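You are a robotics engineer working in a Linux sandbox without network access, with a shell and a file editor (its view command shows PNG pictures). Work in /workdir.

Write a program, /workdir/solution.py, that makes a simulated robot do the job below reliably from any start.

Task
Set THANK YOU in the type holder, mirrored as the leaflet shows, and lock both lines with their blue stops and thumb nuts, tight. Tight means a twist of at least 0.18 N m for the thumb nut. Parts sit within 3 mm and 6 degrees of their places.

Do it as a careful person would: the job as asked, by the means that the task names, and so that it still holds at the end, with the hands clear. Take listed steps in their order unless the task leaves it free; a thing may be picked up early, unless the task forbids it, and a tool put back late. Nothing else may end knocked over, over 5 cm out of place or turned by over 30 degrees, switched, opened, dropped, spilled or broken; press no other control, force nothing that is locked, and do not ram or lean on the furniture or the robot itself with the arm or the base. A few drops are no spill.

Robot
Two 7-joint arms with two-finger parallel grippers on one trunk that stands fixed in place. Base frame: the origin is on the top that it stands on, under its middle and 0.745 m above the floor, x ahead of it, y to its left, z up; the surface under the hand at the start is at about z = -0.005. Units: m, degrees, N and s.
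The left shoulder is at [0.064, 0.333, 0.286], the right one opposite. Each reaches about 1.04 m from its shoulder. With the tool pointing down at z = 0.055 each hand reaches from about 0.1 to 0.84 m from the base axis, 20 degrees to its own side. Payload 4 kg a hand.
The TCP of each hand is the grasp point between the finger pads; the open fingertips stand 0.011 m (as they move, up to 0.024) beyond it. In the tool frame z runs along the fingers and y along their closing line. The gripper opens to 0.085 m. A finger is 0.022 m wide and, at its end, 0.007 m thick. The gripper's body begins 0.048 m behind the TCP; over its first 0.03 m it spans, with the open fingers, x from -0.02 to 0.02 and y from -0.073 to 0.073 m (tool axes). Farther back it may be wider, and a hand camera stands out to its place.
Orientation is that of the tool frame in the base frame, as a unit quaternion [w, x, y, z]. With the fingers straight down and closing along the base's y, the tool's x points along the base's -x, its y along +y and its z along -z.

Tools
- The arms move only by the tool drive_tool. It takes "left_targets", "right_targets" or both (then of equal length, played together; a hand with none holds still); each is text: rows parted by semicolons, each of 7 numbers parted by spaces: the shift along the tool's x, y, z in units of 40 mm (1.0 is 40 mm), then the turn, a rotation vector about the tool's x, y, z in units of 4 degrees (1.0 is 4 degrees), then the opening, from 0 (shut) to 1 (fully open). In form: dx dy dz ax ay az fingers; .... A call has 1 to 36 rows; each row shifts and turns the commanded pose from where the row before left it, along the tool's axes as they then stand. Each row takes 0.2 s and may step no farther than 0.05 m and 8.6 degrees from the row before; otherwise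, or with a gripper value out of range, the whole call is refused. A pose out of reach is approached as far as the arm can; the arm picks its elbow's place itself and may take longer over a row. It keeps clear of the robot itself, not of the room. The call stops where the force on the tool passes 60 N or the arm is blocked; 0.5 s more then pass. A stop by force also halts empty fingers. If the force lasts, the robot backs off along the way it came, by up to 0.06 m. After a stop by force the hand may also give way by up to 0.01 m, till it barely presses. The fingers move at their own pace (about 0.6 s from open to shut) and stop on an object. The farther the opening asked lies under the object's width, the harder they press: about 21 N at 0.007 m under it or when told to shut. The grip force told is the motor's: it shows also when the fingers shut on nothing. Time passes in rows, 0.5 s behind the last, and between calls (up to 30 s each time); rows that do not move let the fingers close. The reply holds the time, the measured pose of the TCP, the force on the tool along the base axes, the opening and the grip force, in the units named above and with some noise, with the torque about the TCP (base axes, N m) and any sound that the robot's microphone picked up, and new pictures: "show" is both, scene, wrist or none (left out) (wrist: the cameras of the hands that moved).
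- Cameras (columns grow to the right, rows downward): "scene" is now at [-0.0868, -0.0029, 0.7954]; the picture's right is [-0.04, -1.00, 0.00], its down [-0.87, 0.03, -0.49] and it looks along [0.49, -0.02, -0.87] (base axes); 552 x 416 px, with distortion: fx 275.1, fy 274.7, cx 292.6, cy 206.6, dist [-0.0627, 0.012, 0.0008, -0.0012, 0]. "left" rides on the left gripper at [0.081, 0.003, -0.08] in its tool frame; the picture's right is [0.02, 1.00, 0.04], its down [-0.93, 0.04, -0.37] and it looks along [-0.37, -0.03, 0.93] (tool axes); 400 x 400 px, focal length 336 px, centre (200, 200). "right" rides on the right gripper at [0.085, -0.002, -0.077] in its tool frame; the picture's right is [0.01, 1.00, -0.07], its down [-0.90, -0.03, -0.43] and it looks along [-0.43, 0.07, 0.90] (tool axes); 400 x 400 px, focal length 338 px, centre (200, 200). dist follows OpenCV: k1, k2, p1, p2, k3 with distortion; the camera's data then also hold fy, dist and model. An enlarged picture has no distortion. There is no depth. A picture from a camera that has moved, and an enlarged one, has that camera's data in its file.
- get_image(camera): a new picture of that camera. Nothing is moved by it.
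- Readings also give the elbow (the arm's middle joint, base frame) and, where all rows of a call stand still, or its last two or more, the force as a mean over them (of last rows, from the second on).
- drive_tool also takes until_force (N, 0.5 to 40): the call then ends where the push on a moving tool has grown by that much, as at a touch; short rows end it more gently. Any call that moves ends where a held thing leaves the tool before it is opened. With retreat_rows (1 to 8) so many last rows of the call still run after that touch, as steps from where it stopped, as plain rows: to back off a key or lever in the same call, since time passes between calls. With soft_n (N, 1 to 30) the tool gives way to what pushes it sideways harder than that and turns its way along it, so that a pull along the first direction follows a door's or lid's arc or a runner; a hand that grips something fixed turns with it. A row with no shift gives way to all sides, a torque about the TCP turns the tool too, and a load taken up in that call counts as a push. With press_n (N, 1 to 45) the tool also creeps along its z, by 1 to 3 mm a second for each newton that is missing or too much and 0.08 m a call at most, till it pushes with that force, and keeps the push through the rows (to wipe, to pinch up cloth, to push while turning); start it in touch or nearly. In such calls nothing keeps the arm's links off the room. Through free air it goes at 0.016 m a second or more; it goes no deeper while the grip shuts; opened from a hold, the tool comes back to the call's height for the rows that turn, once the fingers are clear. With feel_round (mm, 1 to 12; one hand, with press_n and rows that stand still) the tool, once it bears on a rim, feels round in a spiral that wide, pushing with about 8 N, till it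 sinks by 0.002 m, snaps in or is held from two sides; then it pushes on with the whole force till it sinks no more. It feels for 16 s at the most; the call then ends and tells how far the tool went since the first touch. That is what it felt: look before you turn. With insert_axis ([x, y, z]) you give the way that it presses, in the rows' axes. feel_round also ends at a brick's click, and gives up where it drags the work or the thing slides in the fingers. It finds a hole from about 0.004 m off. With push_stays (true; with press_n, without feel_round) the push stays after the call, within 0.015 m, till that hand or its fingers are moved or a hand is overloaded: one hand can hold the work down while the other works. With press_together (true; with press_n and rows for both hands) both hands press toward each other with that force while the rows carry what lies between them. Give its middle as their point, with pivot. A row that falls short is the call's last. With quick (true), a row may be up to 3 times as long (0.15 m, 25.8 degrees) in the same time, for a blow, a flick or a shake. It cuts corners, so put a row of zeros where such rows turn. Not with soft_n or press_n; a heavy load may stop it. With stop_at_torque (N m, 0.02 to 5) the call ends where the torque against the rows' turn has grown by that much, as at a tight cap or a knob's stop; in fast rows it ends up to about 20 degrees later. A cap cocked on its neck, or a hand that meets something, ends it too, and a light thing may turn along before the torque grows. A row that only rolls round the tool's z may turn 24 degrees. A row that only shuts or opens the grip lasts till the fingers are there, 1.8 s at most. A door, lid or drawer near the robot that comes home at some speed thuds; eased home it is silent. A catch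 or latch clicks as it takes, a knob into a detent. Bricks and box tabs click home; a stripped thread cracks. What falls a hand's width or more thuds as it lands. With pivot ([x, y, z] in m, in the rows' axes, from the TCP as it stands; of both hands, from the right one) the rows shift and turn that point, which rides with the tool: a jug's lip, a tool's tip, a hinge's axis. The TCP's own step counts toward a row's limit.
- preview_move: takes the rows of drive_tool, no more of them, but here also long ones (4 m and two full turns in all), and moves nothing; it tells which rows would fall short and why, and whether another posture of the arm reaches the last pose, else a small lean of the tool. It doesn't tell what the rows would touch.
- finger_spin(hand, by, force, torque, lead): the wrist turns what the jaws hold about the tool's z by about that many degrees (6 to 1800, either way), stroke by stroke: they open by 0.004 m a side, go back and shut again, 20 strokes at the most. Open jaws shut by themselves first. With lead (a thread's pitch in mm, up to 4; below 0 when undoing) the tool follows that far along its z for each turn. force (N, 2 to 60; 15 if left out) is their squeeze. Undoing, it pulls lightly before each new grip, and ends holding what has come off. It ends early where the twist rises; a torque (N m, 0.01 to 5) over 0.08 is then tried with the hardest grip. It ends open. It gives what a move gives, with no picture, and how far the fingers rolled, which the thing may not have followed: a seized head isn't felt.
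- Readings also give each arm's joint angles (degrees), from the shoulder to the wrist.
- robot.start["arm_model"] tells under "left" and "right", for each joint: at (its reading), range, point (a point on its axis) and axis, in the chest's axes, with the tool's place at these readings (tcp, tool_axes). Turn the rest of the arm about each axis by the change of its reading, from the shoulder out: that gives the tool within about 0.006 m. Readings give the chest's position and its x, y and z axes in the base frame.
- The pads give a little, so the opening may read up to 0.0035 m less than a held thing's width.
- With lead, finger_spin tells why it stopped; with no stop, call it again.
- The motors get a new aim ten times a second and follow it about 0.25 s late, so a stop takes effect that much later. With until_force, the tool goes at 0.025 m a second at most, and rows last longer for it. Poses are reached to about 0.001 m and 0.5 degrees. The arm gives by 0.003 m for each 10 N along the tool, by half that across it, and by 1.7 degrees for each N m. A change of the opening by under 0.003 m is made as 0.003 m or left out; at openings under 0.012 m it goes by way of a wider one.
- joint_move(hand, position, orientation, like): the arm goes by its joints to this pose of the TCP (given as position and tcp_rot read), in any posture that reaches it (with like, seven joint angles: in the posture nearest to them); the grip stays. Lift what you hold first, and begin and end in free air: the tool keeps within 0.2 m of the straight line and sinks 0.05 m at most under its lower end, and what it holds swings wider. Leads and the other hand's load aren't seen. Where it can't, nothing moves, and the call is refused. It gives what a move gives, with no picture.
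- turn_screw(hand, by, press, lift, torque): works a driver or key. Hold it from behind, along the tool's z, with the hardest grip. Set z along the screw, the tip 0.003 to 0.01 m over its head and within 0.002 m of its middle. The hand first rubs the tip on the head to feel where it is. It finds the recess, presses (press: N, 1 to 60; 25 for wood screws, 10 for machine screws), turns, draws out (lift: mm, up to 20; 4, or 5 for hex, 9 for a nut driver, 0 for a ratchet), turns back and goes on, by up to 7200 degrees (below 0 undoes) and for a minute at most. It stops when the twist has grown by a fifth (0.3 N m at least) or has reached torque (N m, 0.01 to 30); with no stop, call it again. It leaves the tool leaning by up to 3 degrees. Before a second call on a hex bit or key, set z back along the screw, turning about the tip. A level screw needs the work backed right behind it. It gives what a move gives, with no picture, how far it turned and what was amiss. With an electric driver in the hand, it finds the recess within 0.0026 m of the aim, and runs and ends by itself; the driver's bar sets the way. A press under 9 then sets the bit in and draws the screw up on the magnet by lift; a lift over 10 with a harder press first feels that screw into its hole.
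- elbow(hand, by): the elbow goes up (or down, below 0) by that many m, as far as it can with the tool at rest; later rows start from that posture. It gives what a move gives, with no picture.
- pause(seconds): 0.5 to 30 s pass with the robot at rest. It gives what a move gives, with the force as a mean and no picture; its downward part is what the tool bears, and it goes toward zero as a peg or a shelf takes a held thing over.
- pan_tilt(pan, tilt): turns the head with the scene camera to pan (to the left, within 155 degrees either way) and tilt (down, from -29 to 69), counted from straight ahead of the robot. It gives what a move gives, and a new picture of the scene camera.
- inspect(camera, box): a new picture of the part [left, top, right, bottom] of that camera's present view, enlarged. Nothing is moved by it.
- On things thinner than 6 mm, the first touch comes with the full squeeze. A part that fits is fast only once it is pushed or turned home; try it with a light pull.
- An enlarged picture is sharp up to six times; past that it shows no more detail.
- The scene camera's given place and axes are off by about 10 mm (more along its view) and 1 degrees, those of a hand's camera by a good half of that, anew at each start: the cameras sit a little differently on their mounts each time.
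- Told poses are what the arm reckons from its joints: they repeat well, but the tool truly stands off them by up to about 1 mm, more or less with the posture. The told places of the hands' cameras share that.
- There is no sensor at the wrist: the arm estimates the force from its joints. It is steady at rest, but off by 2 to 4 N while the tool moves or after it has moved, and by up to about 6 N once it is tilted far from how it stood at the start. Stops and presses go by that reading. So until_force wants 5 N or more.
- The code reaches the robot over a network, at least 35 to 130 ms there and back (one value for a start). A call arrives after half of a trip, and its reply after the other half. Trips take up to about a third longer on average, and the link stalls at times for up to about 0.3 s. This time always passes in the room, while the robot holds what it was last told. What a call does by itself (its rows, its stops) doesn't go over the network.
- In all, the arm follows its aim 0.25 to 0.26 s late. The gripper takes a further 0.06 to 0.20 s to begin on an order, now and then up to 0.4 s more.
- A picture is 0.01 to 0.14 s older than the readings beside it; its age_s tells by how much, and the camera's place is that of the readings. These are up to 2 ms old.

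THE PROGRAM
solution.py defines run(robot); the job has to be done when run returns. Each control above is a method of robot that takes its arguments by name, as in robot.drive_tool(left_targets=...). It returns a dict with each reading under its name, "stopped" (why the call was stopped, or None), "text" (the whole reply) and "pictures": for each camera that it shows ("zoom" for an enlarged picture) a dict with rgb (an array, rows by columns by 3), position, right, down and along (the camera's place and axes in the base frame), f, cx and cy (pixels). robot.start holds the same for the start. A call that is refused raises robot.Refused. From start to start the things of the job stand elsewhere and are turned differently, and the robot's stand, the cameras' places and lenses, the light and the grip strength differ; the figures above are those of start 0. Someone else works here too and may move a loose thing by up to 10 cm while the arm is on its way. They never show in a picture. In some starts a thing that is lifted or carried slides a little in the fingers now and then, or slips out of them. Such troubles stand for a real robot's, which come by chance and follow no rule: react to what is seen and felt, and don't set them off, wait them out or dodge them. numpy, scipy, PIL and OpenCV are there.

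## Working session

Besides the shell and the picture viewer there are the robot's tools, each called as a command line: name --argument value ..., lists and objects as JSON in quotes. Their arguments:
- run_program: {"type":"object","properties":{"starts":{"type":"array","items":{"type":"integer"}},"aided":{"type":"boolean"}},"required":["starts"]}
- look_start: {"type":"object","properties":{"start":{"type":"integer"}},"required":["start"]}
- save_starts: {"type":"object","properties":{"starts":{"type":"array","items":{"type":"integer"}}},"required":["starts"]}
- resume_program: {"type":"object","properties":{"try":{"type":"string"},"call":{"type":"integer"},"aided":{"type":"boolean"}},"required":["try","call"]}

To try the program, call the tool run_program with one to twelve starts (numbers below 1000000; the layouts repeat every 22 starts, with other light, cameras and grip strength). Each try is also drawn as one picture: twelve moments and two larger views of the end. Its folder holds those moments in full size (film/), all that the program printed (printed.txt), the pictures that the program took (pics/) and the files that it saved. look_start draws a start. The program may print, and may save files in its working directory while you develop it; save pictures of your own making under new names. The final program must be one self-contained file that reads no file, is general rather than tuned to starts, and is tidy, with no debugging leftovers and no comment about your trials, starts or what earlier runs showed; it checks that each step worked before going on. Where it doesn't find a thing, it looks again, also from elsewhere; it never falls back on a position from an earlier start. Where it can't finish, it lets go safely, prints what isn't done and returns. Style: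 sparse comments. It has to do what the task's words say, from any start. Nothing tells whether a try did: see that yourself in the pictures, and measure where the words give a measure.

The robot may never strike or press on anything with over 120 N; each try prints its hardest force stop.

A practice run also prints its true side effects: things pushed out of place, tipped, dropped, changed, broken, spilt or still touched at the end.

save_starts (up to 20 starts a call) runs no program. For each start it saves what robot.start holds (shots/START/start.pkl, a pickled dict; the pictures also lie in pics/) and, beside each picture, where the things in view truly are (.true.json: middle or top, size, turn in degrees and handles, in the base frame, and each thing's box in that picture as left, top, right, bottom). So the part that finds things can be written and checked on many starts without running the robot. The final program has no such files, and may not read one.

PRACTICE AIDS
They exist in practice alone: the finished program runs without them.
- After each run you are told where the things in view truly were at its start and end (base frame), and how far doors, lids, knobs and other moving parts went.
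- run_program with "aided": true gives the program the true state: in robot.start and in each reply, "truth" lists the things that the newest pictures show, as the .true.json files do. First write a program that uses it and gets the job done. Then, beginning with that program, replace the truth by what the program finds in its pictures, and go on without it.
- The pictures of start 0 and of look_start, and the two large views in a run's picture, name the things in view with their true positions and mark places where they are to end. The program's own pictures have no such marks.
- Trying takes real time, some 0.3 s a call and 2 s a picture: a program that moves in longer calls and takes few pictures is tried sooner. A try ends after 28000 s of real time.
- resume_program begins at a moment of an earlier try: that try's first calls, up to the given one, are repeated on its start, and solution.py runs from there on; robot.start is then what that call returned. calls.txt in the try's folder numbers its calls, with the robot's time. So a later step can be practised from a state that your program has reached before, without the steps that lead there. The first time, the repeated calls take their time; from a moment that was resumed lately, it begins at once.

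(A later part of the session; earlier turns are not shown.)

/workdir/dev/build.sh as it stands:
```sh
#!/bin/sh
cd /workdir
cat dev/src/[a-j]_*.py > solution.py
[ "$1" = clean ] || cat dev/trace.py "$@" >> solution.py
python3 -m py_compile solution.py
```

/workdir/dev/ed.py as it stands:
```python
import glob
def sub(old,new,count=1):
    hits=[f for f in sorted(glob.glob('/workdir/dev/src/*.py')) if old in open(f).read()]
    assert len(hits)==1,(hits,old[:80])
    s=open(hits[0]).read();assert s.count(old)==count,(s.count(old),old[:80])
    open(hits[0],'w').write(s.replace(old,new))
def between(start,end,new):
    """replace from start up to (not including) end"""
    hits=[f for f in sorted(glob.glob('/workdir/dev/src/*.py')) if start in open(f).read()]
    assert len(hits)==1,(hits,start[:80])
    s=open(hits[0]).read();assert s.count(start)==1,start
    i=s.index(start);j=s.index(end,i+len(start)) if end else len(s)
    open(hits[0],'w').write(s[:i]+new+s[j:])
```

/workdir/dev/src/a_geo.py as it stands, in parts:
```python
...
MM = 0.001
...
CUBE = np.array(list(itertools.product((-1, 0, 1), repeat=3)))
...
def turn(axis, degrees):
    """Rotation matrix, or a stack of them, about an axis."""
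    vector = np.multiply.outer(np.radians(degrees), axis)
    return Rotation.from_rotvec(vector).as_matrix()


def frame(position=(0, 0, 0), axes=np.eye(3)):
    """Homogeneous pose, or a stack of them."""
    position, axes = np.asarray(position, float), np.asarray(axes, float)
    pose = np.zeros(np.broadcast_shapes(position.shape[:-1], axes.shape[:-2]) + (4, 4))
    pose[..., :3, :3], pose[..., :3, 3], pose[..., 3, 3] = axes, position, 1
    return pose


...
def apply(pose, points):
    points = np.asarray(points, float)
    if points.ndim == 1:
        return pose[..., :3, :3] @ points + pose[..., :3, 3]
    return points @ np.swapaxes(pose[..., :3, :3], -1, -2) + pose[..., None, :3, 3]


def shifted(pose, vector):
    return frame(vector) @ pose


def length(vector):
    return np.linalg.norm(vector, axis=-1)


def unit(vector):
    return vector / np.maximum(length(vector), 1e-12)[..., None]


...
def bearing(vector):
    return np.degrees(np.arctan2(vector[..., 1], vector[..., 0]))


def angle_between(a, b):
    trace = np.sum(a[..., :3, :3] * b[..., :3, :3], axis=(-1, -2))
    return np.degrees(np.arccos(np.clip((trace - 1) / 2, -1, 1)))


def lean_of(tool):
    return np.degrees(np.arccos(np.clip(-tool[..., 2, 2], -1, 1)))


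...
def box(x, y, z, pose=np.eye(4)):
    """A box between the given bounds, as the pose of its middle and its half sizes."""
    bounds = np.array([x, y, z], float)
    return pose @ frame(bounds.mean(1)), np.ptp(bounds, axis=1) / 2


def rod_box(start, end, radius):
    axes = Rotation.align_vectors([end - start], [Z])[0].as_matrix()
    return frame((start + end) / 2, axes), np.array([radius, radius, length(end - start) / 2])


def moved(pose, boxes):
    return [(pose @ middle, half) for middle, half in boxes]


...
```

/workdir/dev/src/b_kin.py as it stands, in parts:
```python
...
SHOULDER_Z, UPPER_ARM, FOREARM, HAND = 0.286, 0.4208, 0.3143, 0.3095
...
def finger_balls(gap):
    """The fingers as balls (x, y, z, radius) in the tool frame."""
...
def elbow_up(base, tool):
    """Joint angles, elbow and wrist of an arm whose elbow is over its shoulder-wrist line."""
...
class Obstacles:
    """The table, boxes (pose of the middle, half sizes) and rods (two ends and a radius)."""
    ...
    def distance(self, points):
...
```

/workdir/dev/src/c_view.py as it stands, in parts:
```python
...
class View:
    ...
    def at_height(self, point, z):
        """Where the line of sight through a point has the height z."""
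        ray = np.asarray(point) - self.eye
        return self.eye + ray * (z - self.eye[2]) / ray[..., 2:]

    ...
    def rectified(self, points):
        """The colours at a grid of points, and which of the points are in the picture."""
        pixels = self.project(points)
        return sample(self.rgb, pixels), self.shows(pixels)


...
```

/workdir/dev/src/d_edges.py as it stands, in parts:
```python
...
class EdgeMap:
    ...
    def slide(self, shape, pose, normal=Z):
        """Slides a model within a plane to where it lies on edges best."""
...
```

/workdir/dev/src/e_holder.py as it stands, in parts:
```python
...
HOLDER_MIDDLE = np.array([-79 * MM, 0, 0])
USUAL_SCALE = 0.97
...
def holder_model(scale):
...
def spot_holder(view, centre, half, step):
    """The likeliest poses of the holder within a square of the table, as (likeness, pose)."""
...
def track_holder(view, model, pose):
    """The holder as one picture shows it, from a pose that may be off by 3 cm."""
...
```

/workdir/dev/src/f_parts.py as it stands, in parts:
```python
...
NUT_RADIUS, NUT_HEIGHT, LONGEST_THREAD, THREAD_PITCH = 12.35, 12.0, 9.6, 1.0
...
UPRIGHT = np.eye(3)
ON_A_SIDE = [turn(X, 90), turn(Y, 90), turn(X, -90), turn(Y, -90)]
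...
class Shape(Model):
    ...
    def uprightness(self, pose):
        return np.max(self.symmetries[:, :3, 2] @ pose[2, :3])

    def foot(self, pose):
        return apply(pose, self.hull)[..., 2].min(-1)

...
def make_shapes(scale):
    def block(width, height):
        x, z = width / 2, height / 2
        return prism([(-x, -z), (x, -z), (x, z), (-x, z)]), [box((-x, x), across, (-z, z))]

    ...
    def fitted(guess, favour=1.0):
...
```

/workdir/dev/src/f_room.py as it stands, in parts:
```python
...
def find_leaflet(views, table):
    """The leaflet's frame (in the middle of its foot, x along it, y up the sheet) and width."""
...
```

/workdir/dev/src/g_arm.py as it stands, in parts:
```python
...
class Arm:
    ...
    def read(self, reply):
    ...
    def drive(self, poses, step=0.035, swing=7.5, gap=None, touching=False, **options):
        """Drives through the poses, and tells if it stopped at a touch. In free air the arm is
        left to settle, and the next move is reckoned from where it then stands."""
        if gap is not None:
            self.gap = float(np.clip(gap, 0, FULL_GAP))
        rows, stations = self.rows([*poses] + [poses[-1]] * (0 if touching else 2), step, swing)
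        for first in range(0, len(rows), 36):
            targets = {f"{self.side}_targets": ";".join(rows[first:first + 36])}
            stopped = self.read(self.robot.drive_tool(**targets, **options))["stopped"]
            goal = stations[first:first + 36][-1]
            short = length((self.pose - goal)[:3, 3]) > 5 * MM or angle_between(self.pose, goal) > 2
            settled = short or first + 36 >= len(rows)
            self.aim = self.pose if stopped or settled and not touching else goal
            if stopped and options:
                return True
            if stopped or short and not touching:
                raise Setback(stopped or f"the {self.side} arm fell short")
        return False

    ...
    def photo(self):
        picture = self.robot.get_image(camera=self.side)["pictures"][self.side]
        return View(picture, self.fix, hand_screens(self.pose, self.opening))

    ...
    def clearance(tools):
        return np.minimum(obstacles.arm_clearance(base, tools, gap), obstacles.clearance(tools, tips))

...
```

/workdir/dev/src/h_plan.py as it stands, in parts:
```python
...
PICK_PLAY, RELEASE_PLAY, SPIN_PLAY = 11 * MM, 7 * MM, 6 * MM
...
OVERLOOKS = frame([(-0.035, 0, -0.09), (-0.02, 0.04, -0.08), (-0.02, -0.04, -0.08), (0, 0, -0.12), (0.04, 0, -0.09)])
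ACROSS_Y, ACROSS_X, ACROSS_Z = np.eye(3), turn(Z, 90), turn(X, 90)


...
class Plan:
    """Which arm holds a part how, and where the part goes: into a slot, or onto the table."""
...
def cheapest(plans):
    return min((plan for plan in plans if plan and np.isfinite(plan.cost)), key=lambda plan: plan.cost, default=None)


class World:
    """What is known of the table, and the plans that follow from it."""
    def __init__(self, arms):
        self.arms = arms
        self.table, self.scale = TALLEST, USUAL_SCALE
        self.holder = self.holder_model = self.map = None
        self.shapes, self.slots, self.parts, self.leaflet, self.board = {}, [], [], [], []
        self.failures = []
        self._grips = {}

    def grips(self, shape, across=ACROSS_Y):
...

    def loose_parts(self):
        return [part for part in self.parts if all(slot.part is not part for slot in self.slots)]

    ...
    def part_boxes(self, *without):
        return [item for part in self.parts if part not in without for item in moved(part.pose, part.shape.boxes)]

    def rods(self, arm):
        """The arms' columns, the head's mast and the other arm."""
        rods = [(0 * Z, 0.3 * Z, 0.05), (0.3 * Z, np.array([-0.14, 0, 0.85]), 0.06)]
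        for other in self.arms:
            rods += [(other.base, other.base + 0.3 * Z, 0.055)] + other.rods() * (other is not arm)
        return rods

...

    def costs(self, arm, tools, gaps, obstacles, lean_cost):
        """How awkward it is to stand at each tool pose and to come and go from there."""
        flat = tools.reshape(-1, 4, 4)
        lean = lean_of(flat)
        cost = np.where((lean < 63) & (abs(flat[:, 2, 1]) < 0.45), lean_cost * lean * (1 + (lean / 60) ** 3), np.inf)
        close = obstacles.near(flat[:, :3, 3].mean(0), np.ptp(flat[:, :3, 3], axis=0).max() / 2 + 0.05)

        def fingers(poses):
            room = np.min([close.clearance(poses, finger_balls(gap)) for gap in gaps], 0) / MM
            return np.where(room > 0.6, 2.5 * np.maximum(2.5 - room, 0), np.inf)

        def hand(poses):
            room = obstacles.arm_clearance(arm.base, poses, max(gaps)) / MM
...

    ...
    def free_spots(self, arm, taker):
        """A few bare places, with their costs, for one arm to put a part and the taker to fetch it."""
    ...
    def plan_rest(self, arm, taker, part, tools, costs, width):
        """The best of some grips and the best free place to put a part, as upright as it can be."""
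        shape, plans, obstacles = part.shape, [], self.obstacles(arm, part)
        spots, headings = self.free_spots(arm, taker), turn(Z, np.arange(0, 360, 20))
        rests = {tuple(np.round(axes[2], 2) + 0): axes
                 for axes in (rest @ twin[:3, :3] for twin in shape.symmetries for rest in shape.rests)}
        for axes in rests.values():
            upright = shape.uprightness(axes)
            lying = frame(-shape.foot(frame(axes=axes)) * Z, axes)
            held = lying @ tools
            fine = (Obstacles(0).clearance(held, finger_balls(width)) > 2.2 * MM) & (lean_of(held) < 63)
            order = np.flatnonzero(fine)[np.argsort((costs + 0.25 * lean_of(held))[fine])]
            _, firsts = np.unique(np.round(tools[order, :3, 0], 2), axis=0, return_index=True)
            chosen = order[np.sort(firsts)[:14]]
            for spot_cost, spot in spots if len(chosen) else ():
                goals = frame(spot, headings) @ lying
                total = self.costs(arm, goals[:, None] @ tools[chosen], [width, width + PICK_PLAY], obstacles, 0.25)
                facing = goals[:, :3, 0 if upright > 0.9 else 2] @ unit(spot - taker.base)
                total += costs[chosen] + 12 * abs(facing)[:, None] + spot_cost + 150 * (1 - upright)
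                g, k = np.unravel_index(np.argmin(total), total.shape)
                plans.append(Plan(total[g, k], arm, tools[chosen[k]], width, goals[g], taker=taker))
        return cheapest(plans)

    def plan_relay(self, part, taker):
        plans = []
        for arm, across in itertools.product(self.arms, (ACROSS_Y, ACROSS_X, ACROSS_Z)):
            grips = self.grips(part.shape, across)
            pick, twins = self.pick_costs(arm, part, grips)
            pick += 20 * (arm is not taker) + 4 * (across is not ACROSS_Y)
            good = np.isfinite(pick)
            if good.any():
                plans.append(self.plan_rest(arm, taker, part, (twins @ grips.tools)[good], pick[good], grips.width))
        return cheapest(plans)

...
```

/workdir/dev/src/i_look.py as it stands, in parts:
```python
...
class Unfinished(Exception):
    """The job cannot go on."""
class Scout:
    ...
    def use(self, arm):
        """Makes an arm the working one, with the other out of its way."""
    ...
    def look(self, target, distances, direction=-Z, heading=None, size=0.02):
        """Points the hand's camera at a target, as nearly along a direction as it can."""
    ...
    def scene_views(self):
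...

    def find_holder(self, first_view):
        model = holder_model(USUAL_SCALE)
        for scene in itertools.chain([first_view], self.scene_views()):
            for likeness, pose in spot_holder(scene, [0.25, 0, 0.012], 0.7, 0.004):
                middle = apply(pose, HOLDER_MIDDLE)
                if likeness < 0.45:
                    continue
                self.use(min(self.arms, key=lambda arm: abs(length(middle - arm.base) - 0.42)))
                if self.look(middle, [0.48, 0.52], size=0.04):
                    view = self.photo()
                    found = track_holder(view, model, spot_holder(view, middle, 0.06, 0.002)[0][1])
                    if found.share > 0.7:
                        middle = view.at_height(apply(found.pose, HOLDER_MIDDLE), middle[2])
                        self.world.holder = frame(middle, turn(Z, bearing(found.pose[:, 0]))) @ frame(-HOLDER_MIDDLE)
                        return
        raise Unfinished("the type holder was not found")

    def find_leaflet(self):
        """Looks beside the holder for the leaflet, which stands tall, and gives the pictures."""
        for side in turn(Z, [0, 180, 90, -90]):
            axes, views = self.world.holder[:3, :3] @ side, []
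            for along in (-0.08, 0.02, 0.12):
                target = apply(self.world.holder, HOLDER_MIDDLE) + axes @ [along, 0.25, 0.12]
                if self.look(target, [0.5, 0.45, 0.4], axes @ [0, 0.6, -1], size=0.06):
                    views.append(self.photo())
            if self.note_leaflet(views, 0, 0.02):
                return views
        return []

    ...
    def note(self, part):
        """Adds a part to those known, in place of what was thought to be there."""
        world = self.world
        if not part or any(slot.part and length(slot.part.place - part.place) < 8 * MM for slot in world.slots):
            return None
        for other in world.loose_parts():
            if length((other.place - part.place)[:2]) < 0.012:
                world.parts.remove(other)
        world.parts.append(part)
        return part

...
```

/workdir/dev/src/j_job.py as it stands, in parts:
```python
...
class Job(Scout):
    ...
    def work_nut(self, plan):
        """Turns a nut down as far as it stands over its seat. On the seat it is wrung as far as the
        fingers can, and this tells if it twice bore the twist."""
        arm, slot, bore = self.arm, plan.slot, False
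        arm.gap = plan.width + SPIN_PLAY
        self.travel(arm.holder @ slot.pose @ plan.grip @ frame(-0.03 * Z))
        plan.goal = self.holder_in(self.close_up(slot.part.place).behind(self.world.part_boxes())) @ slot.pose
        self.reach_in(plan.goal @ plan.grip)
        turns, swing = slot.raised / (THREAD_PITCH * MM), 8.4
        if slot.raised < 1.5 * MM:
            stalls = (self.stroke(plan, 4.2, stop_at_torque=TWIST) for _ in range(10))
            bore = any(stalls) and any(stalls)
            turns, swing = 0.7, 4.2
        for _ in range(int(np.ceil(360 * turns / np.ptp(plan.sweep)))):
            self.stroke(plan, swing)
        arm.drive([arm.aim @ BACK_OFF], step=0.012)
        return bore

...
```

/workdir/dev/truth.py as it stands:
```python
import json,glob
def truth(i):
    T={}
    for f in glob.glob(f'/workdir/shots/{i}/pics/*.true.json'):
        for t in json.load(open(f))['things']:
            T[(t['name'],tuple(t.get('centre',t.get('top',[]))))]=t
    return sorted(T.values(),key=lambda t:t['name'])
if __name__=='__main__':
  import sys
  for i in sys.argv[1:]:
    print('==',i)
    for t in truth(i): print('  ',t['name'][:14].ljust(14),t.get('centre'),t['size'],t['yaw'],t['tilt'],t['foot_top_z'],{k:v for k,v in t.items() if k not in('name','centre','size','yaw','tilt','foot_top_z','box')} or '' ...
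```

```bash
cd /workdir && cat dev/src/f_parts.py dev/src/f_room.py; cat dev/t28.py
```

```text
# ---------------------------------------------------------------- the parts
# Sizes are nominal, in mm. A part's frame lies in its middle, with the holder's axes when set.

BODY_DEPTH, TYPE_HEIGHT, RELIEF, BLOCK_HEIGHT = 21.5, 22.0, 1.6, 19.0
STOP_LENGTH, STOP_HEAD, STOP_PLATE, STOP_HOLE = 46.5, 14.1, 8.0, -11.0
NUT_RADIUS, NUT_HEIGHT, LONGEST_THREAD, THREAD_PITCH = 12.35, 12.0, 9.6, 1.0
BLOCK_WIDTHS = {"short spacing block": 10.0, "long spacing block": 26.0}

# Width and clockwise outline of each letter; outlines that start at x = 0 are mirrored there.
LETTERS = {
    "T": (15.2, "0,8 6,8 6,5 1.5,5 1.5,-8 0,-8"),
    "H": (16.6, "0,1.5 4.1,1.5 4.1,7.9 7.1,7.9 7.1,-7.9 4.1,-7.9 4.1,-1.5 0,-1.5"),
    "A": (18.8, "0,8 1.4,8 8.6,-8.1 5.3,-8.1 3.8,-5 0,-5; 0,-2 2.5,-2 0,3.6"),
    "N": (17.4, "7.6,7.9 7.6,-7.9 4.55,-7.9 4.55,3.3 -4.3,-7.9 -7.6,-7.9 -7.6,7.9 -4.55,7.9 "
                "-4.55,-3.3 4.3,7.9 7.6,7.9"),
    "K": (16.2, "7,7.9 7,-7.9 3.9,-7.9 3.9,-3 1.7,-1 -3.6,-8.1 -7.5,-8.1 -0.4,1.2 -7.7,8.1 "
                "-3.1,8.1 3.9,1.3 3.9,7.9 7,7.9"),
    "Y": (18.0, "0,1.5 5,8.1 7.9,8.1 7.9,6.8 1.55,-1.7 1.55,-8 0,-8"),
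    "O": (18.4, "0,8.1 3,7.7 5.6,6.45 7.4,4.5 8.1,2.1 8.1,-2.1 7.4,-4.5 5.6,-6.45 3,-7.7 0,-8.1; "
                "0,-5.05 2.2,-4.7 3.7,-4 5,-2.3 5,2.3 3.7,4 2.2,4.7 0,5.05"),
    "U": (17.0, "0,-4.9 1.7,-4.65 3.2,-3.85 4.4,-2.2 4.4,8 7.4,8 7.4,-2.2 6.75,-4.35 5.25,-6.15 "
                "2.8,-7.6 0,-8"),
}
LINES = (["short spacing block", *"THANK"], ["long spacing block", *"YOU"])
UPRIGHT = np.eye(3)
ON_A_SIDE = [turn(X, 90), turn(Y, 90), turn(X, -90), turn(Y, -90)]


def prism(profile):
    """The edges of a profile (x, z) drawn out to the depth of the type."""
    front, back = ([(x, y, z) for x, z in profile + profile[:1]] for y in (-BODY_DEPTH / 2, BODY_DEPTH / 2))
    return [front, back, *zip(front[1:], back[1:])]


def circle(x, z, radius):
    return turn(Z, np.linspace(0, 360, int(4 * radius) + 1)) @ [radius, 0, z] + x * X


class Shape(Model):
    """A kind of part: also how it can rest, and the turns that leave it looking the same."""

    def __init__(self, name, colour, lines, boxes, rests, symmetries, scale):
        super().__init__(lines, 1.6, scale, boxes)
        self.name, self.colour, self.rests = name, colour, rests
        self.symmetries = frame(axes=symmetries)
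        self.hull = np.concatenate([apply(middle, half * CUBE) for middle, half in self.boxes])
        self.half = self.hull.max(0)

    def uprightness(self, pose):
        return np.max(self.symmetries[:, :3, 2] @ pose[2, :3])

    def foot(self, pose):
        return apply(pose, self.hull)[..., 2].min(-1)

    def colours(self, view, pose):
        inside = np.concatenate([apply(middle, half * CUBE * 0.6) for middle, half in self.boxes])
        return view.rectified(apply(pose, inside)[None])[0][0] + 4.0

    def is_plain(self, view, pose):
        """Whether the face that shows best is free of print."""
        toward = (view.eye - pose[:3, 3]) @ pose[:3, :3]
        axis = np.argmax(abs(toward) / self.half)
        face = apply(pose, np.roll(level_grid(np.sign(toward[axis]) * Z, 0.7, 0.1), axis + 1, -1) * self.half)
        tone = sample(view.tones(0.9), view.project(face)).mean(-1)
        return np.mean(abs(tone - ndimage.median_filter(tone, 7)) * view.sees(face)) < 0.035

    def has_colour(self, view, pose):
        red, _, blue = self.colours(view, pose).T
        warmth = np.log(red / blue)
        if self.colour == "blue":
            return np.median(warmth) < -0.35
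        if self.colour == "brass":
            return np.percentile(warmth, 85) > 0.55
        return -0.3 < np.percentile(warmth, 25) < 0.5


def make_shapes(scale):
    def block(width, height):
        x, z = width / 2, height / 2
        return prism([(-x, -z), (x, -z), (x, z), (-x, z)]), [box((-x, x), across, (-z, z))]

    across, shapes = (-BODY_DEPTH / 2, BODY_DEPTH / 2), []
    for name, (width, text) in LETTERS.items():
        glyph = [np.array([[*point.split(","), TYPE_HEIGHT / 2 + RELIEF] for point in line.split()], float)
                 for line in text.split(";")]
        glyph += [line[::-1] * [-1, 1, 1] for line in glyph if line[0, 0] == 0]
        edges, boxes = block(width, TYPE_HEIGHT)
        turns = turn(Z, [0, 180] if name in "HNO" else [0])
        rests = [UPRIGHT, *ON_A_SIDE[:4 // len(turns)], turn(X, 180)]
        shapes.append(Shape(name, "brass", {0: edges, -1: glyph}, boxes, rests, turns, scale))
    for name, width in BLOCK_WIDTHS.items():
        edges, boxes = block(width, BLOCK_HEIGHT)
        turns = [UPRIGHT, turn(Z, 180), turn(X, 180), turn(Y, 180)]
        shapes.append(Shape(name, "grey", {0: edges}, boxes, [UPRIGHT, *ON_A_SIDE[:2]], turns, scale))

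    x, z = STOP_LENGTH / 2, BLOCK_HEIGHT / 2
    neck, plate = x - STOP_HEAD, STOP_PLATE - z
    edges = prism([(-x, -z), (x, -z), (x, z), (neck, z), (neck, plate), (-x, plate)])
    edges += [circle(STOP_HOLE, level, 3.8) for level in (plate, -z)]
    boxes = [box((neck, x), across, (-z, z)), box((-x, x), across, (-z, plate))]
    shapes.append(Shape("stop", "blue", {0: edges}, boxes, [UPRIGHT, *ON_A_SIDE, turn(Y, 199)], [UPRIGHT], scale))

    z = NUT_HEIGHT / 2
    edges = [circle(0, side * level, radius) for side in (1, -1) for level, radius in ((z, 11.7), (z - 0.9, 12.5))]
    bore = [circle(0, z, 3.45), circle(0, -z, 3.45)[::-1]]
    x, y, _ = turn(Z, 11.25) @ (NUT_RADIUS * X)
    boxes = [box((-x, x), (-y, y), (-z, z), frame(axes=axes)) for axes in turn(Z, np.arange(8) * 22.5)]
    shapes.append(Shape("nut", "grey", {0: edges, -1: 2 * bore}, boxes, [UPRIGHT, ON_A_SIDE[1]],
                        turn(Z, np.arange(0, 360, 45)), scale))
    return {shape.name: shape for shape in shapes}


def settle(shape, views, pose, reaches=(7, 7, 5, 4, 3, 2)):
    """Fits a part from a rough pose: flat on a face, unless it clearly leans."""
    up = max(((rest @ twin[:3, :3])[2] for rest in shape.rests for twin in shape.symmetries),
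             key=lambda axis: axis @ pose[2, :3])
    righting = Rotation.align_vectors([Z], [pose[:3, :3] @ up])[0].as_matrix()
    flat = shape.fit(views, frame(pose[:3, 3], righting @ pose[:3, :3]), [5, 5, 4, 0, 0, 6], reaches)
    leaning = shape.fit(views, pose, [5, 5, 4, 8, 8, 6], reaches)
    clearly = leaning.merit > 1.1 * flat.merit and up @ leaning.pose[2, :3] < np.cos(np.radians(4))
    return leaning if clearly else flat


def recognise(views, point, shapes, plausible, expected=None):
    """The part whose middle is near a point in close-ups, or None."""
    view = views[0]
    edges = EdgeMap(view, point, 16 * MM)

    def guesses(shape, rest):
        repeats = sum(rest[2] @ twin[:3, :3] @ rest[2] > 0.99 for twin in shape.symmetries)
        poses = frame(point, turn(Z, np.arange(0, 360 / repeats, 6)) @ rest)
        tried = [edges.slide(shape, pose) for pose in poses]
        merits = np.array([guess.merit for guess in tried])
        peaks = np.flatnonzero(merits >= ndimage.maximum_filter1d(merits, 5, mode="wrap"))
        return [tried[k] for k in peaks if plausible(tried[k])]

    def fitted(guess, favour=1.0):
        part = settle(guess.shape, [view], guess.pose)
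        if len(views) > 1:
            part = replace(settle(guess.shape, views, part.pose), share=part.share)
        part.merit *= favour * (1.12 if part.shape.uprightness(part.pose) > 0.99 else 1)
        part.legible = part.shape.colour != "brass" or unit(view.eye - part.place) @ part.pose[:3, 2] > 0.3
        if part.shape.name in BLOCK_WIDTHS and not (part.share > 0.72 and part.shape.is_plain(view, part.pose)):
            return []
        in_sight = view.shows(view.project(part.place), 20) and abs(part.place[2] - point[2]) < 25 * MM
        return [part] if in_sight and plausible(part) else []

    found = []
    if expected:
        found = fitted(expected, 1.1) + fitted(edges.slide(expected.shape, expected.pose), 1.1)
        for part in found:
            part.legible |= expected.legible
    for rests, number in ((slice(1), 6), (slice(1, None), 24)):
        best = max(found, key=merit_of, default=None)
        if best and best.share > 0.9 and (best.shape.name not in BLOCK_WIDTHS or best.shape.uprightness(best.pose) > 0.99):
            break
        ranked = [guess for shape in shapes for rest in shape.rests[rests] for guess in guesses(shape, rest)]
        for guess in sorted(ranked, key=merit_of)[-number:]:
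            found += fitted(guess)
    best = max(found, key=merit_of, default=None)
    return best if best and best.share > 0.62 and best.merit > 24 * len(views) else None


# ---------------------------------------------------------------- the surroundings

LEAFLET_LEAN, LEAFLET_ASPECT = 30.0, 0.73
BOARD_HEIGHT, TALLEST = 8 * MM, 0.3


def small_things(view, point):
    """Points in plain view, as high as the given one, where something of a part's size stands out."""
    density = view.pixels_per_m(point)
    ground = cv2.medianBlur(view.rgb, 2 * int(0.035 * density) + 1)
    oddness = length(view.tones(0.9) - np.log(ground + np.float32(40)))
    coarse = np.stack(np.meshgrid(np.arange(1, view.width, 3), np.arange(1, view.height, 3)), -1)
    seen = view.sees(view.at_height(view.eye + view.rays(coarse), point[2] - 0.012), 0)
    seen = cv2.resize(cv2.erode(seen.astype(np.float32), np.ones((2, 2))), (view.width, view.height))
    bulk = cv2.GaussianBlur(seen * np.clip(oddness / 0.15 - 0.7, 0, 1), (0, 0), 0.007 * density)
    peaks = (bulk >= ndimage.maximum_filter(bulk, int(0.03 * density))) & (bulk > 0.28)
    pixels = np.argwhere(peaks)[np.argsort(-bulk[peaks]), ::-1]
    return view.at_height(view.eye + view.rays(pixels), point[2])


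class TableMap:
    """Where round the holder the table has been seen bare, and where the type board lies."""

    STEP = 0.01

    def __init__(self, centre):
        self.cells = level_grid(centre, 0.66, self.STEP)
        self.range = length(self.cells - centre)
        self.bare, self.brown = np.zeros((2, *self.range.shape), bool)

    def update(self, view):
        seen = view.sees(self.cells)
        known = seen & (self.bare if self.bare.any() else abs(self.range - 0.17) < 0.05)
        if known.sum() < 60:
            return
        tones = sample(view.tones(1.5), view.project(self.cells))
        red, green, blue = np.moveaxis(tones - np.median(tones[known], 0), -1, 0)
        plain = (abs(red - green) < 0.05) & (abs(blue - green) < 0.08) & (abs(green) < 0.4)
        self.bare[seen] = plain[seen]
        self.brown[seen] = ((red - green > 0.08) & (red - blue > 0.1))[seen]

    def surrounds(self, point):
        """Whether bare table has been seen on all sides of a point."""
        ways = (self.cells - point)[ndimage.binary_opening(self.bare, np.ones((2, 2)))]
        sides = np.sort(bearing(ways[length(ways) < 0.14]))
        return len(sides) > 20 and np.diff(sides, append=sides[0] + 360).max() < 170

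    def room(self):
        """How far the bare table reaches round each cell."""
        return ndimage.distance_transform_edt(self.bare) * self.STEP

    def board(self):
        labels, count = ndimage.label(ndimage.binary_opening(self.brown & (self.range < 0.5), np.ones((4, 4))))
        boxes = []
        for label in range(1, count + 1):
            patch = self.cells[labels == label]
            middle, sides, heading = cv2.minAreaRect(patch[:, :2].astype(np.float32))
            if 0.07 < max(sides) < 0.3:
                x, y = np.array(sides) / 2 + 2 * MM
                pose = frame([*middle, patch[0, 2]], turn(Z, heading))
                boxes.append(box((-x, x), (-y, y), (0, BOARD_HEIGHT + 1.5 * MM), pose))
        return boxes


def printed_points(views):
    """Points in space whose marks are recognised in two of the pictures."""
    sift, points = cv2.SIFT_create(contrastThreshold=0.02), [np.zeros((0, 3))]
    marks = [(view, *sift.detectAndCompute(cv2.cvtColor(view.rgb, cv2.COLOR_RGB2GRAY), None)) for view in views]
    for (one, spots, looks), (two, others, likes) in itertools.combinations(marks, 2):
        if min(len(spots), len(others)) < 2 or length(one.eye - two.eye) < 0.04:
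            continue
        pairs = [(spots[a.queryIdx].pt, others[a.trainIdx].pt)
                 for a, b in cv2.BFMatcher().knnMatch(looks, likes, k=2) if a.distance < 0.75 * b.distance]
        pairs = np.reshape(pairs, (-1, 2, 2))
        first, second = one.rays(pairs[:, 0]), two.rays(pairs[:, 1])
        normal = np.cross(first, second)
        reach = np.sum(np.cross(two.eye - one.eye, second) * normal, 1) / np.sum(normal ** 2, 1)
        meet = (abs(unit(normal) @ (two.eye - one.eye)) < 6 * MM) & (reach > 0.16)
        points.append((one.eye + first * reach[:, None])[meet])
    return np.concatenate(points)


def find_leaflet(views, table):
    """The leaflet's frame (in the middle of its foot, x along it, y up the sheet) and width."""
    points = printed_points(views) - table * Z
    points = points[(points[:, 2] > 0.03) & (points[:, 2] < 0.33)]
    if len(points) < 25:
        return None
    sheets = turn(Z, np.arange(0, 360, 1.0)) @ turn(X, 90 - LEAFLET_LEAN)
    depths = sheets[:, :, 2] @ points.T
    middles = np.median(depths, 1, keepdims=True)
    support = np.exp(-((depths - middles) / 0.006) ** 2)
    best = np.argmax(support.sum(1))
    if support[best].sum() < 20:
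        return None
    along, up, normal = sheets[best].T
    sheet = frame(middles[best] * (normal - up * normal[2] / up[2]) + table * Z, sheets[best])
    marks = points[support[best] > 0.3] @ along

    # The sheet is ruled into four by two panels under a title.
    xs, ys = np.median(marks) + np.arange(-0.45, 0.45, 2 * MM), np.arange(0.02, 0.4, 2 * MM)
    grid = apply(sheet, np.stack(np.broadcast_arrays(xs, ys[:, None], 0), -1))
    tones = [sample(view.tones(0.9), view.project(grid)) for view in views]
    seen = np.array([view.sees(grid) for view in views])

    def ruled(order, within, axis):
        slopes = np.clip([length(cv2.Sobel(tone, -1, *order)) / 0.4 for tone in tones], 0, 1)
        clarity = np.sum(slopes * within, (0, axis)) / (within.sum((0, axis)) + 20)
        clarity = ndimage.gaussian_filter1d(clarity, 2)
        return clarity - ndimage.median_filter(clarity, 21)

    columns = ruled((1, 0), seen & (ys[:, None] < 0.27), 1)
    rows = ruled((0, 1), seen & (abs(xs - np.median(marks)) < 0.2), 2)
    middle, width = (v.reshape(-1, 1) for v in np.meshgrid(xs[100:-100:2], np.arange(0.33, 0.52, 0.004)))
    score = (np.interp(middle + width * np.linspace(-0.49, 0.49, 5), xs, columns) @ [2, 1, 1, 1, 2]
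             + np.interp(width * [0.335, LEAFLET_ASPECT], ys, rows) @ [1, 2]
             + 6 * np.mean(abs(marks - middle) < width / 2, 1))
    return sheet @ frame(middle[np.argmax(score)] * X), width[np.argmax(score), 0]


def leaflet_boxes(sheet, width):
    """The sheet, and the stand behind it."""
    half, height = width / 2 + 0.012, width * LEAFLET_ASPECT + 0.015
    flat = sheet @ frame(axes=turn(X, LEAFLET_LEAN - 90))
    return [box((-half, half), (0, height), (-0.012, 0.002), sheet),
            box((-half + 0.012, half - 0.012), (0.005, 0.46 * width), (0, 0.005), flat)]
exec(open('/workdir/dev/dv.py').read())
w=World([]);shapes=make_shapes(.95)
for n in ('T','short spacing block','long spacing block','stop','nut'):
    sh=shapes[n];R=sh.rests;C=np.full((len(R),len(R)),np.inf)
    for across in (ACROSS_Y,ACROSS_X,ACROSS_Z):
        g=w.grips(sh,across)
        def ok(axes):
            held=frame(-sh.foot(frame(axes=axes))*Z,axes)@g.tools
            return (Obstacles(0).clearance(held,finger_balls(g.width))>2.2*MM)&(lean_of(held)<63)&(abs(held[:,2,1])<.45)
        F=[np.any([ok(r@t[:3,:3]) for t in sh.symmetries],0) for r in R]
        for i,j in itertools.product(range(len(R)),repeat=2):
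            if (F[i]&F[j]).any(): C[i,j]=min(C[i,j],g.costs[F[i]&F[j]].min())
    print(n,[np.round(r[2],1).tolist() for r in R]);print(np.round(C))
```

```bash
cd /workdir && cp -r dev/src dev/src_027 && cat > dev/e.py <<'EOF'
from ed import *
# 1
between('    def rods(self, arm):\n        """The arms\' columns','    def costs(self, arm, tools','''    def rods(self, arm, column=0.055):
        """The arms' columns, the head's mast and the other arm."""
        rods = [(0 * Z, 0.3 * Z, 0.05), (0.3 * Z, np.array([-0.14, 0, 0.85]), 0.06)]
        for other in self.arms:
            rods += [(other.base, other.base + 0.3 * Z, column)] + other.rods() * (other is not arm)
        return rods

    def screens(self, arm, tool):
        """What may block the view of a hand's camera, but for the hand."""
        _, elbow, wrist = elbow_up(arm.base, tool)
        own = [(arm.base + SHOULDER_Z * Z, elbow, 0.06), (elbow, wrist, 0.05)]
        return self.leaflet + self.feet + [rod_box(*rod) for rod in self.rods(arm, 0.047) + own]

    def obstacles(self, arm, *without):
        boxes = self.leaflet + self.feet + self.board + self.part_boxes(*without)
        if self.holder_model:
            boxes += moved(shifted(self.holder, MM * Z), self.holder_model.boxes)
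        return Obstacles(self.table + 1.5 * MM, boxes, self.rods(arm))

''')
sub('''        self.failures = []
        self._grips = {}
''','''        self.feet = [box((-0.053, 0.053), (-0.053, 0.053), (-0.02, 0.003), frame(arm.base)) for arm in arms]
        self.failures = []
        self._grips, self._rests = {}, {}
''')
between('    def find_holder(self, first_view):','    def find_leaflet(self):','''    def find_holder(self, first_view):
        """Spots the holder with the head's camera, and makes sure of it with a hand's."""
        for scene in itertools.chain([first_view], self.scene_views()):
            for likeness, pose in spot_holder(scene, [0.25, 0, 0.012], 0.7, 0.004):
                if likeness > 0.45 and self.confirm_holder(apply(pose, HOLDER_MIDDLE)):
                    return
        raise Unfinished("the type holder was not found")

    def confirm_holder(self, middle):
        for arm in sorted(self.arms, key=lambda arm: abs(length(middle - arm.base) - 0.42)):
            self.use(arm)
            for distances, size in (([0.48, 0.52], 0.04), ([0.56, 0.52, 0.6], 0.015)):
                if self.look(middle, distances, size=size):
                    view = self.photo()
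                    rough = spot_holder(view, middle, 0.06, 0.002)[0][1]
                    found = track_holder(view, holder_model(USUAL_SCALE), rough)
                    if found.share > 0.7:
                        middle = view.at_height(apply(found.pose, HOLDER_MIDDLE), middle[2])
                        axes = turn(Z, bearing(found.pose[:, 0]))
                        self.world.holder = frame(middle, axes) @ frame(-HOLDER_MIDDLE)
                        return True
        return False

''')
# 2
sub('[UPRIGHT, *ON_A_SIDE, turn(Y, 199)]','[UPRIGHT, *ON_A_SIDE[:3], turn(Y, 199)]')
sub('''ACROSS_Y, ACROSS_X, ACROSS_Z = np.eye(3), turn(Z, 90), turn(X, 90)
''','''ACROSS = ACROSS_Y, ACROSS_X, ACROSS_Z = np.eye(3), turn(Z, 90), turn(X, 90)


def handy(tools):
    """Whether the tool leans little enough, and has its fingers nearly level with each other."""
    return (lean_of(tools) < 63) & (abs(tools[..., 2, 1]) < 0.45)


def over_table(tools, gap):
    return handy(tools) & (Obstacles(0).clearance(tools, finger_balls(gap)) > 2.2 * MM)
''')
sub('np.where((lean < 63) & (abs(flat[:, 2, 1]) < 0.45), lean_cost','np.where(handy(flat), lean_cost')
sub('itertools.product(self.arms, (ACROSS_Y, ACROSS_X, ACROSS_Z))','itertools.product(self.arms, ACROSS)')
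sub('''    def loose_parts(self):''','''    def rests(self, shape):
        """How a part can be put on the table, and the cost of the moves that it then takes to right it.
        Where the table is in the fingers' way, it may be let go just over it."""
        if shape not in self._rests:
            turns = (frame(axes=rest) @ twin for twin in shape.symmetries for rest in shape.rests)
            turns = {tuple(np.round(pose[2], 2) + 0): pose for pose in turns}.values()
            poses = np.array([shifted(pose, -shape.foot(pose) * Z) for pose in turns])
            upright = np.array([shape.uprightness(pose) > 0.99 for pose in poses])
            grips = [self.grips(shape, across) for across in ACROSS]
            usable = np.block([[over_table(pose @ each.tools, each.width) for each in grips] for pose in poses])
            moves = 2 - upright - (usable & usable[upright].any(0)).any(1)
            self._rests[shape] = [*zip(poses, 150 * moves), (shifted(poses[upright][0], 4 * MM * Z), 220)]
        return self._rests[shape]

    def loose_parts(self):''')
between('''        shape, plans, obstacles = part.shape, [], self.obstacles(arm, part)''','''    def plan_relay(''','''        plans, obstacles = [], self.obstacles(arm, part)
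        spots, headings = self.free_spots(arm, taker), turn(Z, np.arange(0, 360, 20))
        for lying, rest_cost in self.rests(part.shape):
            held = lying @ tools
            fine = over_table(held, width)
            order = np.flatnonzero(fine)[np.argsort((costs + 0.25 * lean_of(held))[fine])]
            _, firsts = np.unique(np.round(tools[order, :3, 0], 2), axis=0, return_index=True)
            chosen = order[np.sort(firsts)[:14]]
            for spot_cost, spot in spots if len(chosen) else ():
                goals = frame(spot, headings) @ lying
                total = self.costs(arm, goals[:, None] @ tools[chosen], [width, width + PICK_PLAY], obstacles, 0.25)
                facing = goals[:, :3, 0 if part.shape.uprightness(lying) > 0.9 else 2] @ unit(spot - taker.base)
                total += costs[chosen] + 12 * abs(facing)[:, None] + spot_cost + rest_cost
                g, k = np.unravel_index(np.argmin(total), total.shape)
                plans.append(Plan(total[g, k], arm, tools[chosen[k]], width, goals[g], taker=taker))
        return cheapest(plans)

''')
# 3
sub('''            short = length((self.pose - goal)[:3, 3]) > 5 * MM or angle_between(self.pose, goal) > 2
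            settled = short or first + 36 >= len(rows)
            self.aim = self.pose if stopped or settled and not touching else goal
''','''            ended = first + 36 >= len(rows)
            miss = max(length((self.pose - goal)[:3, 3]) / (5 * MM), angle_between(self.pose, goal) / 2)
            short = miss > (1 if ended else 3)
            self.aim = self.pose if stopped or (short or ended) and not touching else goal
''')
# 4
sub('''    def fitted(guess, favour=1.0):''','''    def fitted(guess, foreseen=False):''')
sub('''        part.merit *= favour * (1.12 if part.shape.uprightness(part.pose) > 0.99 else 1)
        part.legible = part.shape.colour != "brass" or unit(view.eye - part.place) @ part.pose[:3, 2] > 0.3
''','''        part.merit *= (1.1 if foreseen else 1) * (1.12 if part.shape.uprightness(part.pose) > 0.99 else 1)
        part.legible = part.shape.colour != "brass" or unit(view.eye - part.place) @ part.pose[:3, 2] > 0.3
        if expected and expected.legible:
            part.legible |= foreseen
            part.merit *= 1 if part.legible else 0.85
''')
sub('''        found = fitted(expected, 1.1) + fitted(edges.slide(expected.shape, expected.pose), 1.1)
        for part in found:
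            part.legible |= expected.legible
''','''        found = fitted(expected, True) + fitted(edges.slide(expected.shape, expected.pose), True)
''')
# 5
sub('''        if not part or any(slot.part and length(slot.part.place - part.place) < 8 * MM for slot in world.slots):
            return None
''','''        if not part or any(slot.part and mimics(part, slot.part) for slot in world.slots):
            return None
''')
sub('''    return best if best and best.share > 0.62 and best.merit > 24 * len(views) else None
''','''    return best if best and best.share > 0.62 and best.merit > 24 * len(views) else None


def mimics(part, known):
    """Whether a sighting is only a known part, seen again or mistaken."""
    inside = Obstacles(-1, moved(known.pose, known.shape.boxes)).distance(apply(part.pose, part.shape.core)) < 0
    return (length(part.place - known.place) < 8 * MM
            or inside.any() and (part.share < 0.8 or part.shape is known.shape))
''')
sub('''        self.half = self.hull.max(0)
''','''        self.core = np.concatenate([apply(middle, half * CUBE * 0.6) for middle, half in self.boxes])
        self.half = self.hull.max(0)
''')
sub('''        inside = np.concatenate([apply(middle, half * CUBE * 0.6) for middle, half in self.boxes])
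        return view.rectified(apply(pose, inside)[None])[0][0] + 4.0
''','''        return view.rectified(apply(pose, self.core)[None])[0][0] + 4.0
''')
# 6
sub('turns, swing = slot.raised / (THREAD_PITCH * MM), 8.4','turns, swing = slot.raised / (THREAD_PITCH * MM) + 0.4, 8.4')
EOF
python3 dev/e.py && dev/build.sh && cat dev/dv.py && cat > dev/t29.py <<'EOF'
exec(open('/workdir/dev/dv.py').read())
import time
w=World([]);shapes=make_shapes(.95)
for n in ('T','H','short spacing block','long spacing block','stop','nut'):
    t=time.time()
    print(n,[(np.round(p[2],3).tolist(),int(c)) for p,c in w.rests(shapes[n])],round(time.time()-t,1))
EOF
python3 dev/t29.py; cat dev/t11.py
```

```text
import glob,json,os,sys,pickle
for f in sorted(glob.glob('/workdir/dev/src/[a-y]_*.py')): exec(compile(open(f).read(),f,'exec'))
np.set_printoptions(suppress=True,precision=4,linewidth=170)
def loadpic(f):
    d=json.load(open(f[:-4]+'.json'));d['rgb']=cv2.imread(f)[:,:,::-1].copy();return d
def lastrun(start=None):
    return sorted(glob.glob('/workdir/runs/*'+('' if start is None else '_start%d'%start)))[-1]
def save(name,rgb): cv2.imwrite('/workdir/dev/'+name+'.png',np.ascontiguousarray(rgb[:,:,::-1]))
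def tile(ims,cols):
    h=max(i.shape[0] for i in ims);w=max(i.shape[1] for i in ims)
    ims=[np.pad(i,((0,h-i.shape[0]),(0,w-i.shape[1]),(0,0))) for i in ims]
    while len(ims)%cols: ims.append(ims[0]*0)
    return np.vstack([np.hstack(ims[i:i+cols]) for i in range(0,len(ims),cols)])
def asview(d):
    v=View.__new__(View);v.__dict__.update(d);v._tones={};return v
def rd(run): 
    return run if '/' in str(run) else sorted(glob.glob('/workdir/runs/*_start%s'%run))[-1]
def lv(run,n):
    d=pickle.load(open(f'{rd(run)}/v{n:04d}.pkl','rb'));d['rgb']=cv2.imdecode(d.pop('png'),1);return asview(d)
def overlay(v,f,size=None,col=(255,0,0),k=1):
    im=cv2.resize(v.rgb,None,fx=k,fy=k,interpolation=cv2.INTER_CUBIC)
    for f in (f if isinstance(f,list) else [f]):
      if f:
        P=apply(f.pose,f.shape.strokes[f.shape.facing(v,f.pose),0])
        for q in v.project(P[v.sees(P)]): cv2.circle(im,tuple(np.rint((q+.5)*k-.5).astype(int)),1,col,-1)
    return im if size is None else cv2.resize(im,(size,size),interpolation=cv2.INTER_AREA)
def label(im,t):
    im=np.ascontiguousarray(im).copy();cv2.putText(im,str(t),(2,14),0,.45,(0,0,0),3);cv2.putText(im,str(t),(2,14),0,.45,(255,255,255),1);return im
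def ps(p): return f"{np.round(p[:3,3]*1e3,1)} {np.round(Rotation.from_matrix(p[:3,:3]).as_rotvec(degrees=True),2)}"
T [([0.0, 0.0, 1.0, 0.01], 0), ([0.0, 1.0, 0.0, 0.01], 150), ([-1.0, 0.0, 0.0, 0.007], 150), ([0.0, -1.0, 0.0, 0.01], 150), ([1.0, 0.0, 0.0, 0.007], 150), ([0.0, 0.0, -1.0, 0.01], 300), ([0.0, 0.0, 1.0, 0.014], 220)] 0.9
H [([0.0, 0.0, 1.0, 0.01], 0), ([0.0, 1.0, 0.0, 0.01], 150), ([-1.0, 0.0, 0.0, 0.008], 150), ([0.0, -0.0, -1.0, 0.01], 300), ([0.0, -1.0, 0.0, 0.01], 150), ([1.0, 0.0, 0.0, 0.008], 150), ([0.0, 0.0, 1.0, 0.014], 220)] 0.9
short spacing block [([0.0, 0.0, 1.0, 0.009], 0), ([-0.0, 1.0, -0.0, 0.01], 150), ([-1.0, 0.0, -0.0, 0.005], 150), ([0.0, -1.0, -0.0, 0.01], 150), ([1.0, 0.0, -0.0, 0.005], 150), ([-0.0, 0.0, -1.0, 0.009], 0), ([0.0, 0.0, 1.0, 0.013], 220)] 0.8
long spacing block [([0.0, 0.0, 1.0, 0.009], 0), ([-0.0, 1.0, -0.0, 0.01], 150), ([-1.0, 0.0, -0.0, 0.012], 150), ([0.0, -1.0, -0.0, 0.01], 150), ([1.0, 0.0, -0.0, 0.012], 150), ([-0.0, 0.0, -1.0, 0.009], 0), ([0.0, 0.0, 1.0, 0.013], 220)] 0.8
stop [([0.0, 0.0, 1.0, 0.009], 0), ([0.0, 1.0, 0.0, 0.01], 300), ([-1.0, 0.0, 0.0, 0.022], 150), ([0.0, -1.0, 0.0, 0.01], 300), ([0.326, 0.0, -0.946, 0.006], 300), ([0.0, 0.0, 1.0, 0.013], 220)] 0.7
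nut [([0.0, 0.0, 1.0, 0.006], 0), ([-1.0, 0.0, 0.0, 0.012], 300), ([-0.707, 0.707, 0.0, 0.012], 300), ([-0.0, 1.0, 0.0, 0.012], 300), ([0.707, 0.707, 0.0, 0.012], 300), ([1.0, 0.0, 0.0, 0.012], 300), ([0.707, -0.707, 0.0, 0.012], 300), ([0.0, -1.0, 0.0, 0.012], 300), ([-0.707, -0.707, 0.0, 0.012], 300), ([0.0, 0.0, 1.0, 0.01], 220)] 1.0
exec(open('/workdir/dev/t5.py').read().split('def job')[0])
from truth import truth
def setup(st):
    start=pickle.load(open(f'shots/{st}/start.pkl','rb'));R=type('R',(),dict(start=start));arms=[Arm(R,'left'),Arm(R,'right')];w=World(arms)
    T={(t['name'],tuple(np.round(t['centre'][:2],2))):t for k in range(st,85,22) for t in truth(k)}
    for f in glob.glob(f'runs/00[89]_start{st}/data.pkl'): T.update({(t['name'],tuple(np.round(t['centre'][:2],2))):t for t in pickle.load(open(f,'rb'))['truth'].values()})
    T=list(T.values());L=[t for t in T if t['name']=='leaflet'];w.table=min(t['foot_top_z'][0] for t in T)
    w.scale=np.mean([t['size'][0]/.0465 for t in T if t['name']=='end stop'] or [.96]);H=spot_holder(View(start['pictures']['scene']),[0.25,0,0.012],0.7,0.004)[0][1];H[2,3]=w.table+.0183*w.scale
    w.holder=H;w.holder_model=holder_model(w.scale);w.shapes=make_shapes(w.scale);w.slots=make_slots(w.shapes,w.scale)
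    for l in L: w.leaflet+=leaflet_boxes(frame([*l['centre'][:2],w.table],turn(Z,l['yaw']))@frame([0,-l['size'][1]/2,0],turn(X,60)),l['size'][0])
    mid=apply(H,HOLDER_MIDDLE);w.map=TableMap(mid*[1,1,0]+w.table*Z);q=apply(inverse(H),w.map.cells)-HOLDER_MIDDLE;w.map.bare=(abs(q[...,0])<.45)&(q[...,1]>-.15)&(q[...,1]<.3)
    for t in T:
        n=nm(t['name'])
        if n in w.shapes and not any(length(p.place-t['centre'])<.015 for p in w.parts):
            ax=turn(Z,t['yaw'])@turn(Y,t['tilt'] if t['tilt']>45 else 0);sh=w.shapes[n];w.parts.append(Sighting(sh,frame([*t['centre'][:2],t['foot_top_z'][0]-sh.foot(frame(axes=ax))],ax)))
    for a in arms: a.pose=from_polar(a.base,[110*a.sign,.4,.45,0,0,0]);a.elbow=elbow_up(a.base,a.pose)[1]
    J=Job.__new__(Job);J.world=w;J.arm=min(arms,key=lambda a:abs(length(mid-a.base)-.42));J.arm.holder=H
    return J,w,H
def sim(st):
    J,w,H=setup(st);o=f'{st}:';t0=time.time();pl=None
    for slot in w.slots:
        c=[p for p in w.loose_parts() if p.shape is slot.shape];o+=' '+slot.shape.name[:2]
        if not c: p=Sighting(slot.shape,H);w.parts.append(p);o+='?'
        else:
            p=c[0]
            for k in range(4):
                try: pl=J.choose_plan(p,slot)
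                except Unfinished: o+='!!UNREACH';break
                if not pl: o+='!!NONE';break
                J.arm=pl.arm;pl.arm.holder=H;g=(H@pl.goal if pl.slot else pl.goal);a,b=lean_of(p.pose@pl.grip),lean_of(g@pl.grip)
                o+=('' if pl.slot else '~')+pl.arm.side[0]+(f'({a:.0f},{b:.0f})' if a+b>1 else '')
                w.parts.remove(p)
                if plan_route(pl.arm.base,shifted(p.pose@pl.grip,.04*Z),shifted(g@pl.grip,.05*Z),w.obstacles(pl.arm),pl.width) is None: o+='!!ROUTE'+str([np.round(to_polar(pl.arm.base,q)*[1,100,100,1,1,1]).astype(int).tolist() for q in (p.pose@pl.grip,g@pl.grip)]).replace(' ','')
                w.parts.append(p)
                if pl.slot: break
                p.pose=pl.goal;p.relays+=1
        slot.part=p;slot.short=pl.short if c and pl else 0;o+=f'-{slot.short*1e3:.0f}'*bool(slot.short)
        for q in w.filled(slot.line): q.short=min(q.short,slot.short);q.part.pose=H@q.present_pose()
        if slot.shape.name=='nut':
            pl=w.plan_strokes(slot,J.arm);o+=f'[{pl.arm.side[0]}{lean_of(pl.grip):.0f} {np.ptp(pl.sweep)} v{np.degrees(np.arccos(unit((pl.grip@pl.arm.mount())[:3,3])[2])):.0f}]' if pl else '!!SPIN'
    return o+f' {time.time()-t0:.0f}s'
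if __name__=='__main__':
    from multiprocessing import Pool
    for o in Pool(2).imap(sim,[int(a) for a in sys.argv[1:]] or range(22)): print(o,flush=True)
```

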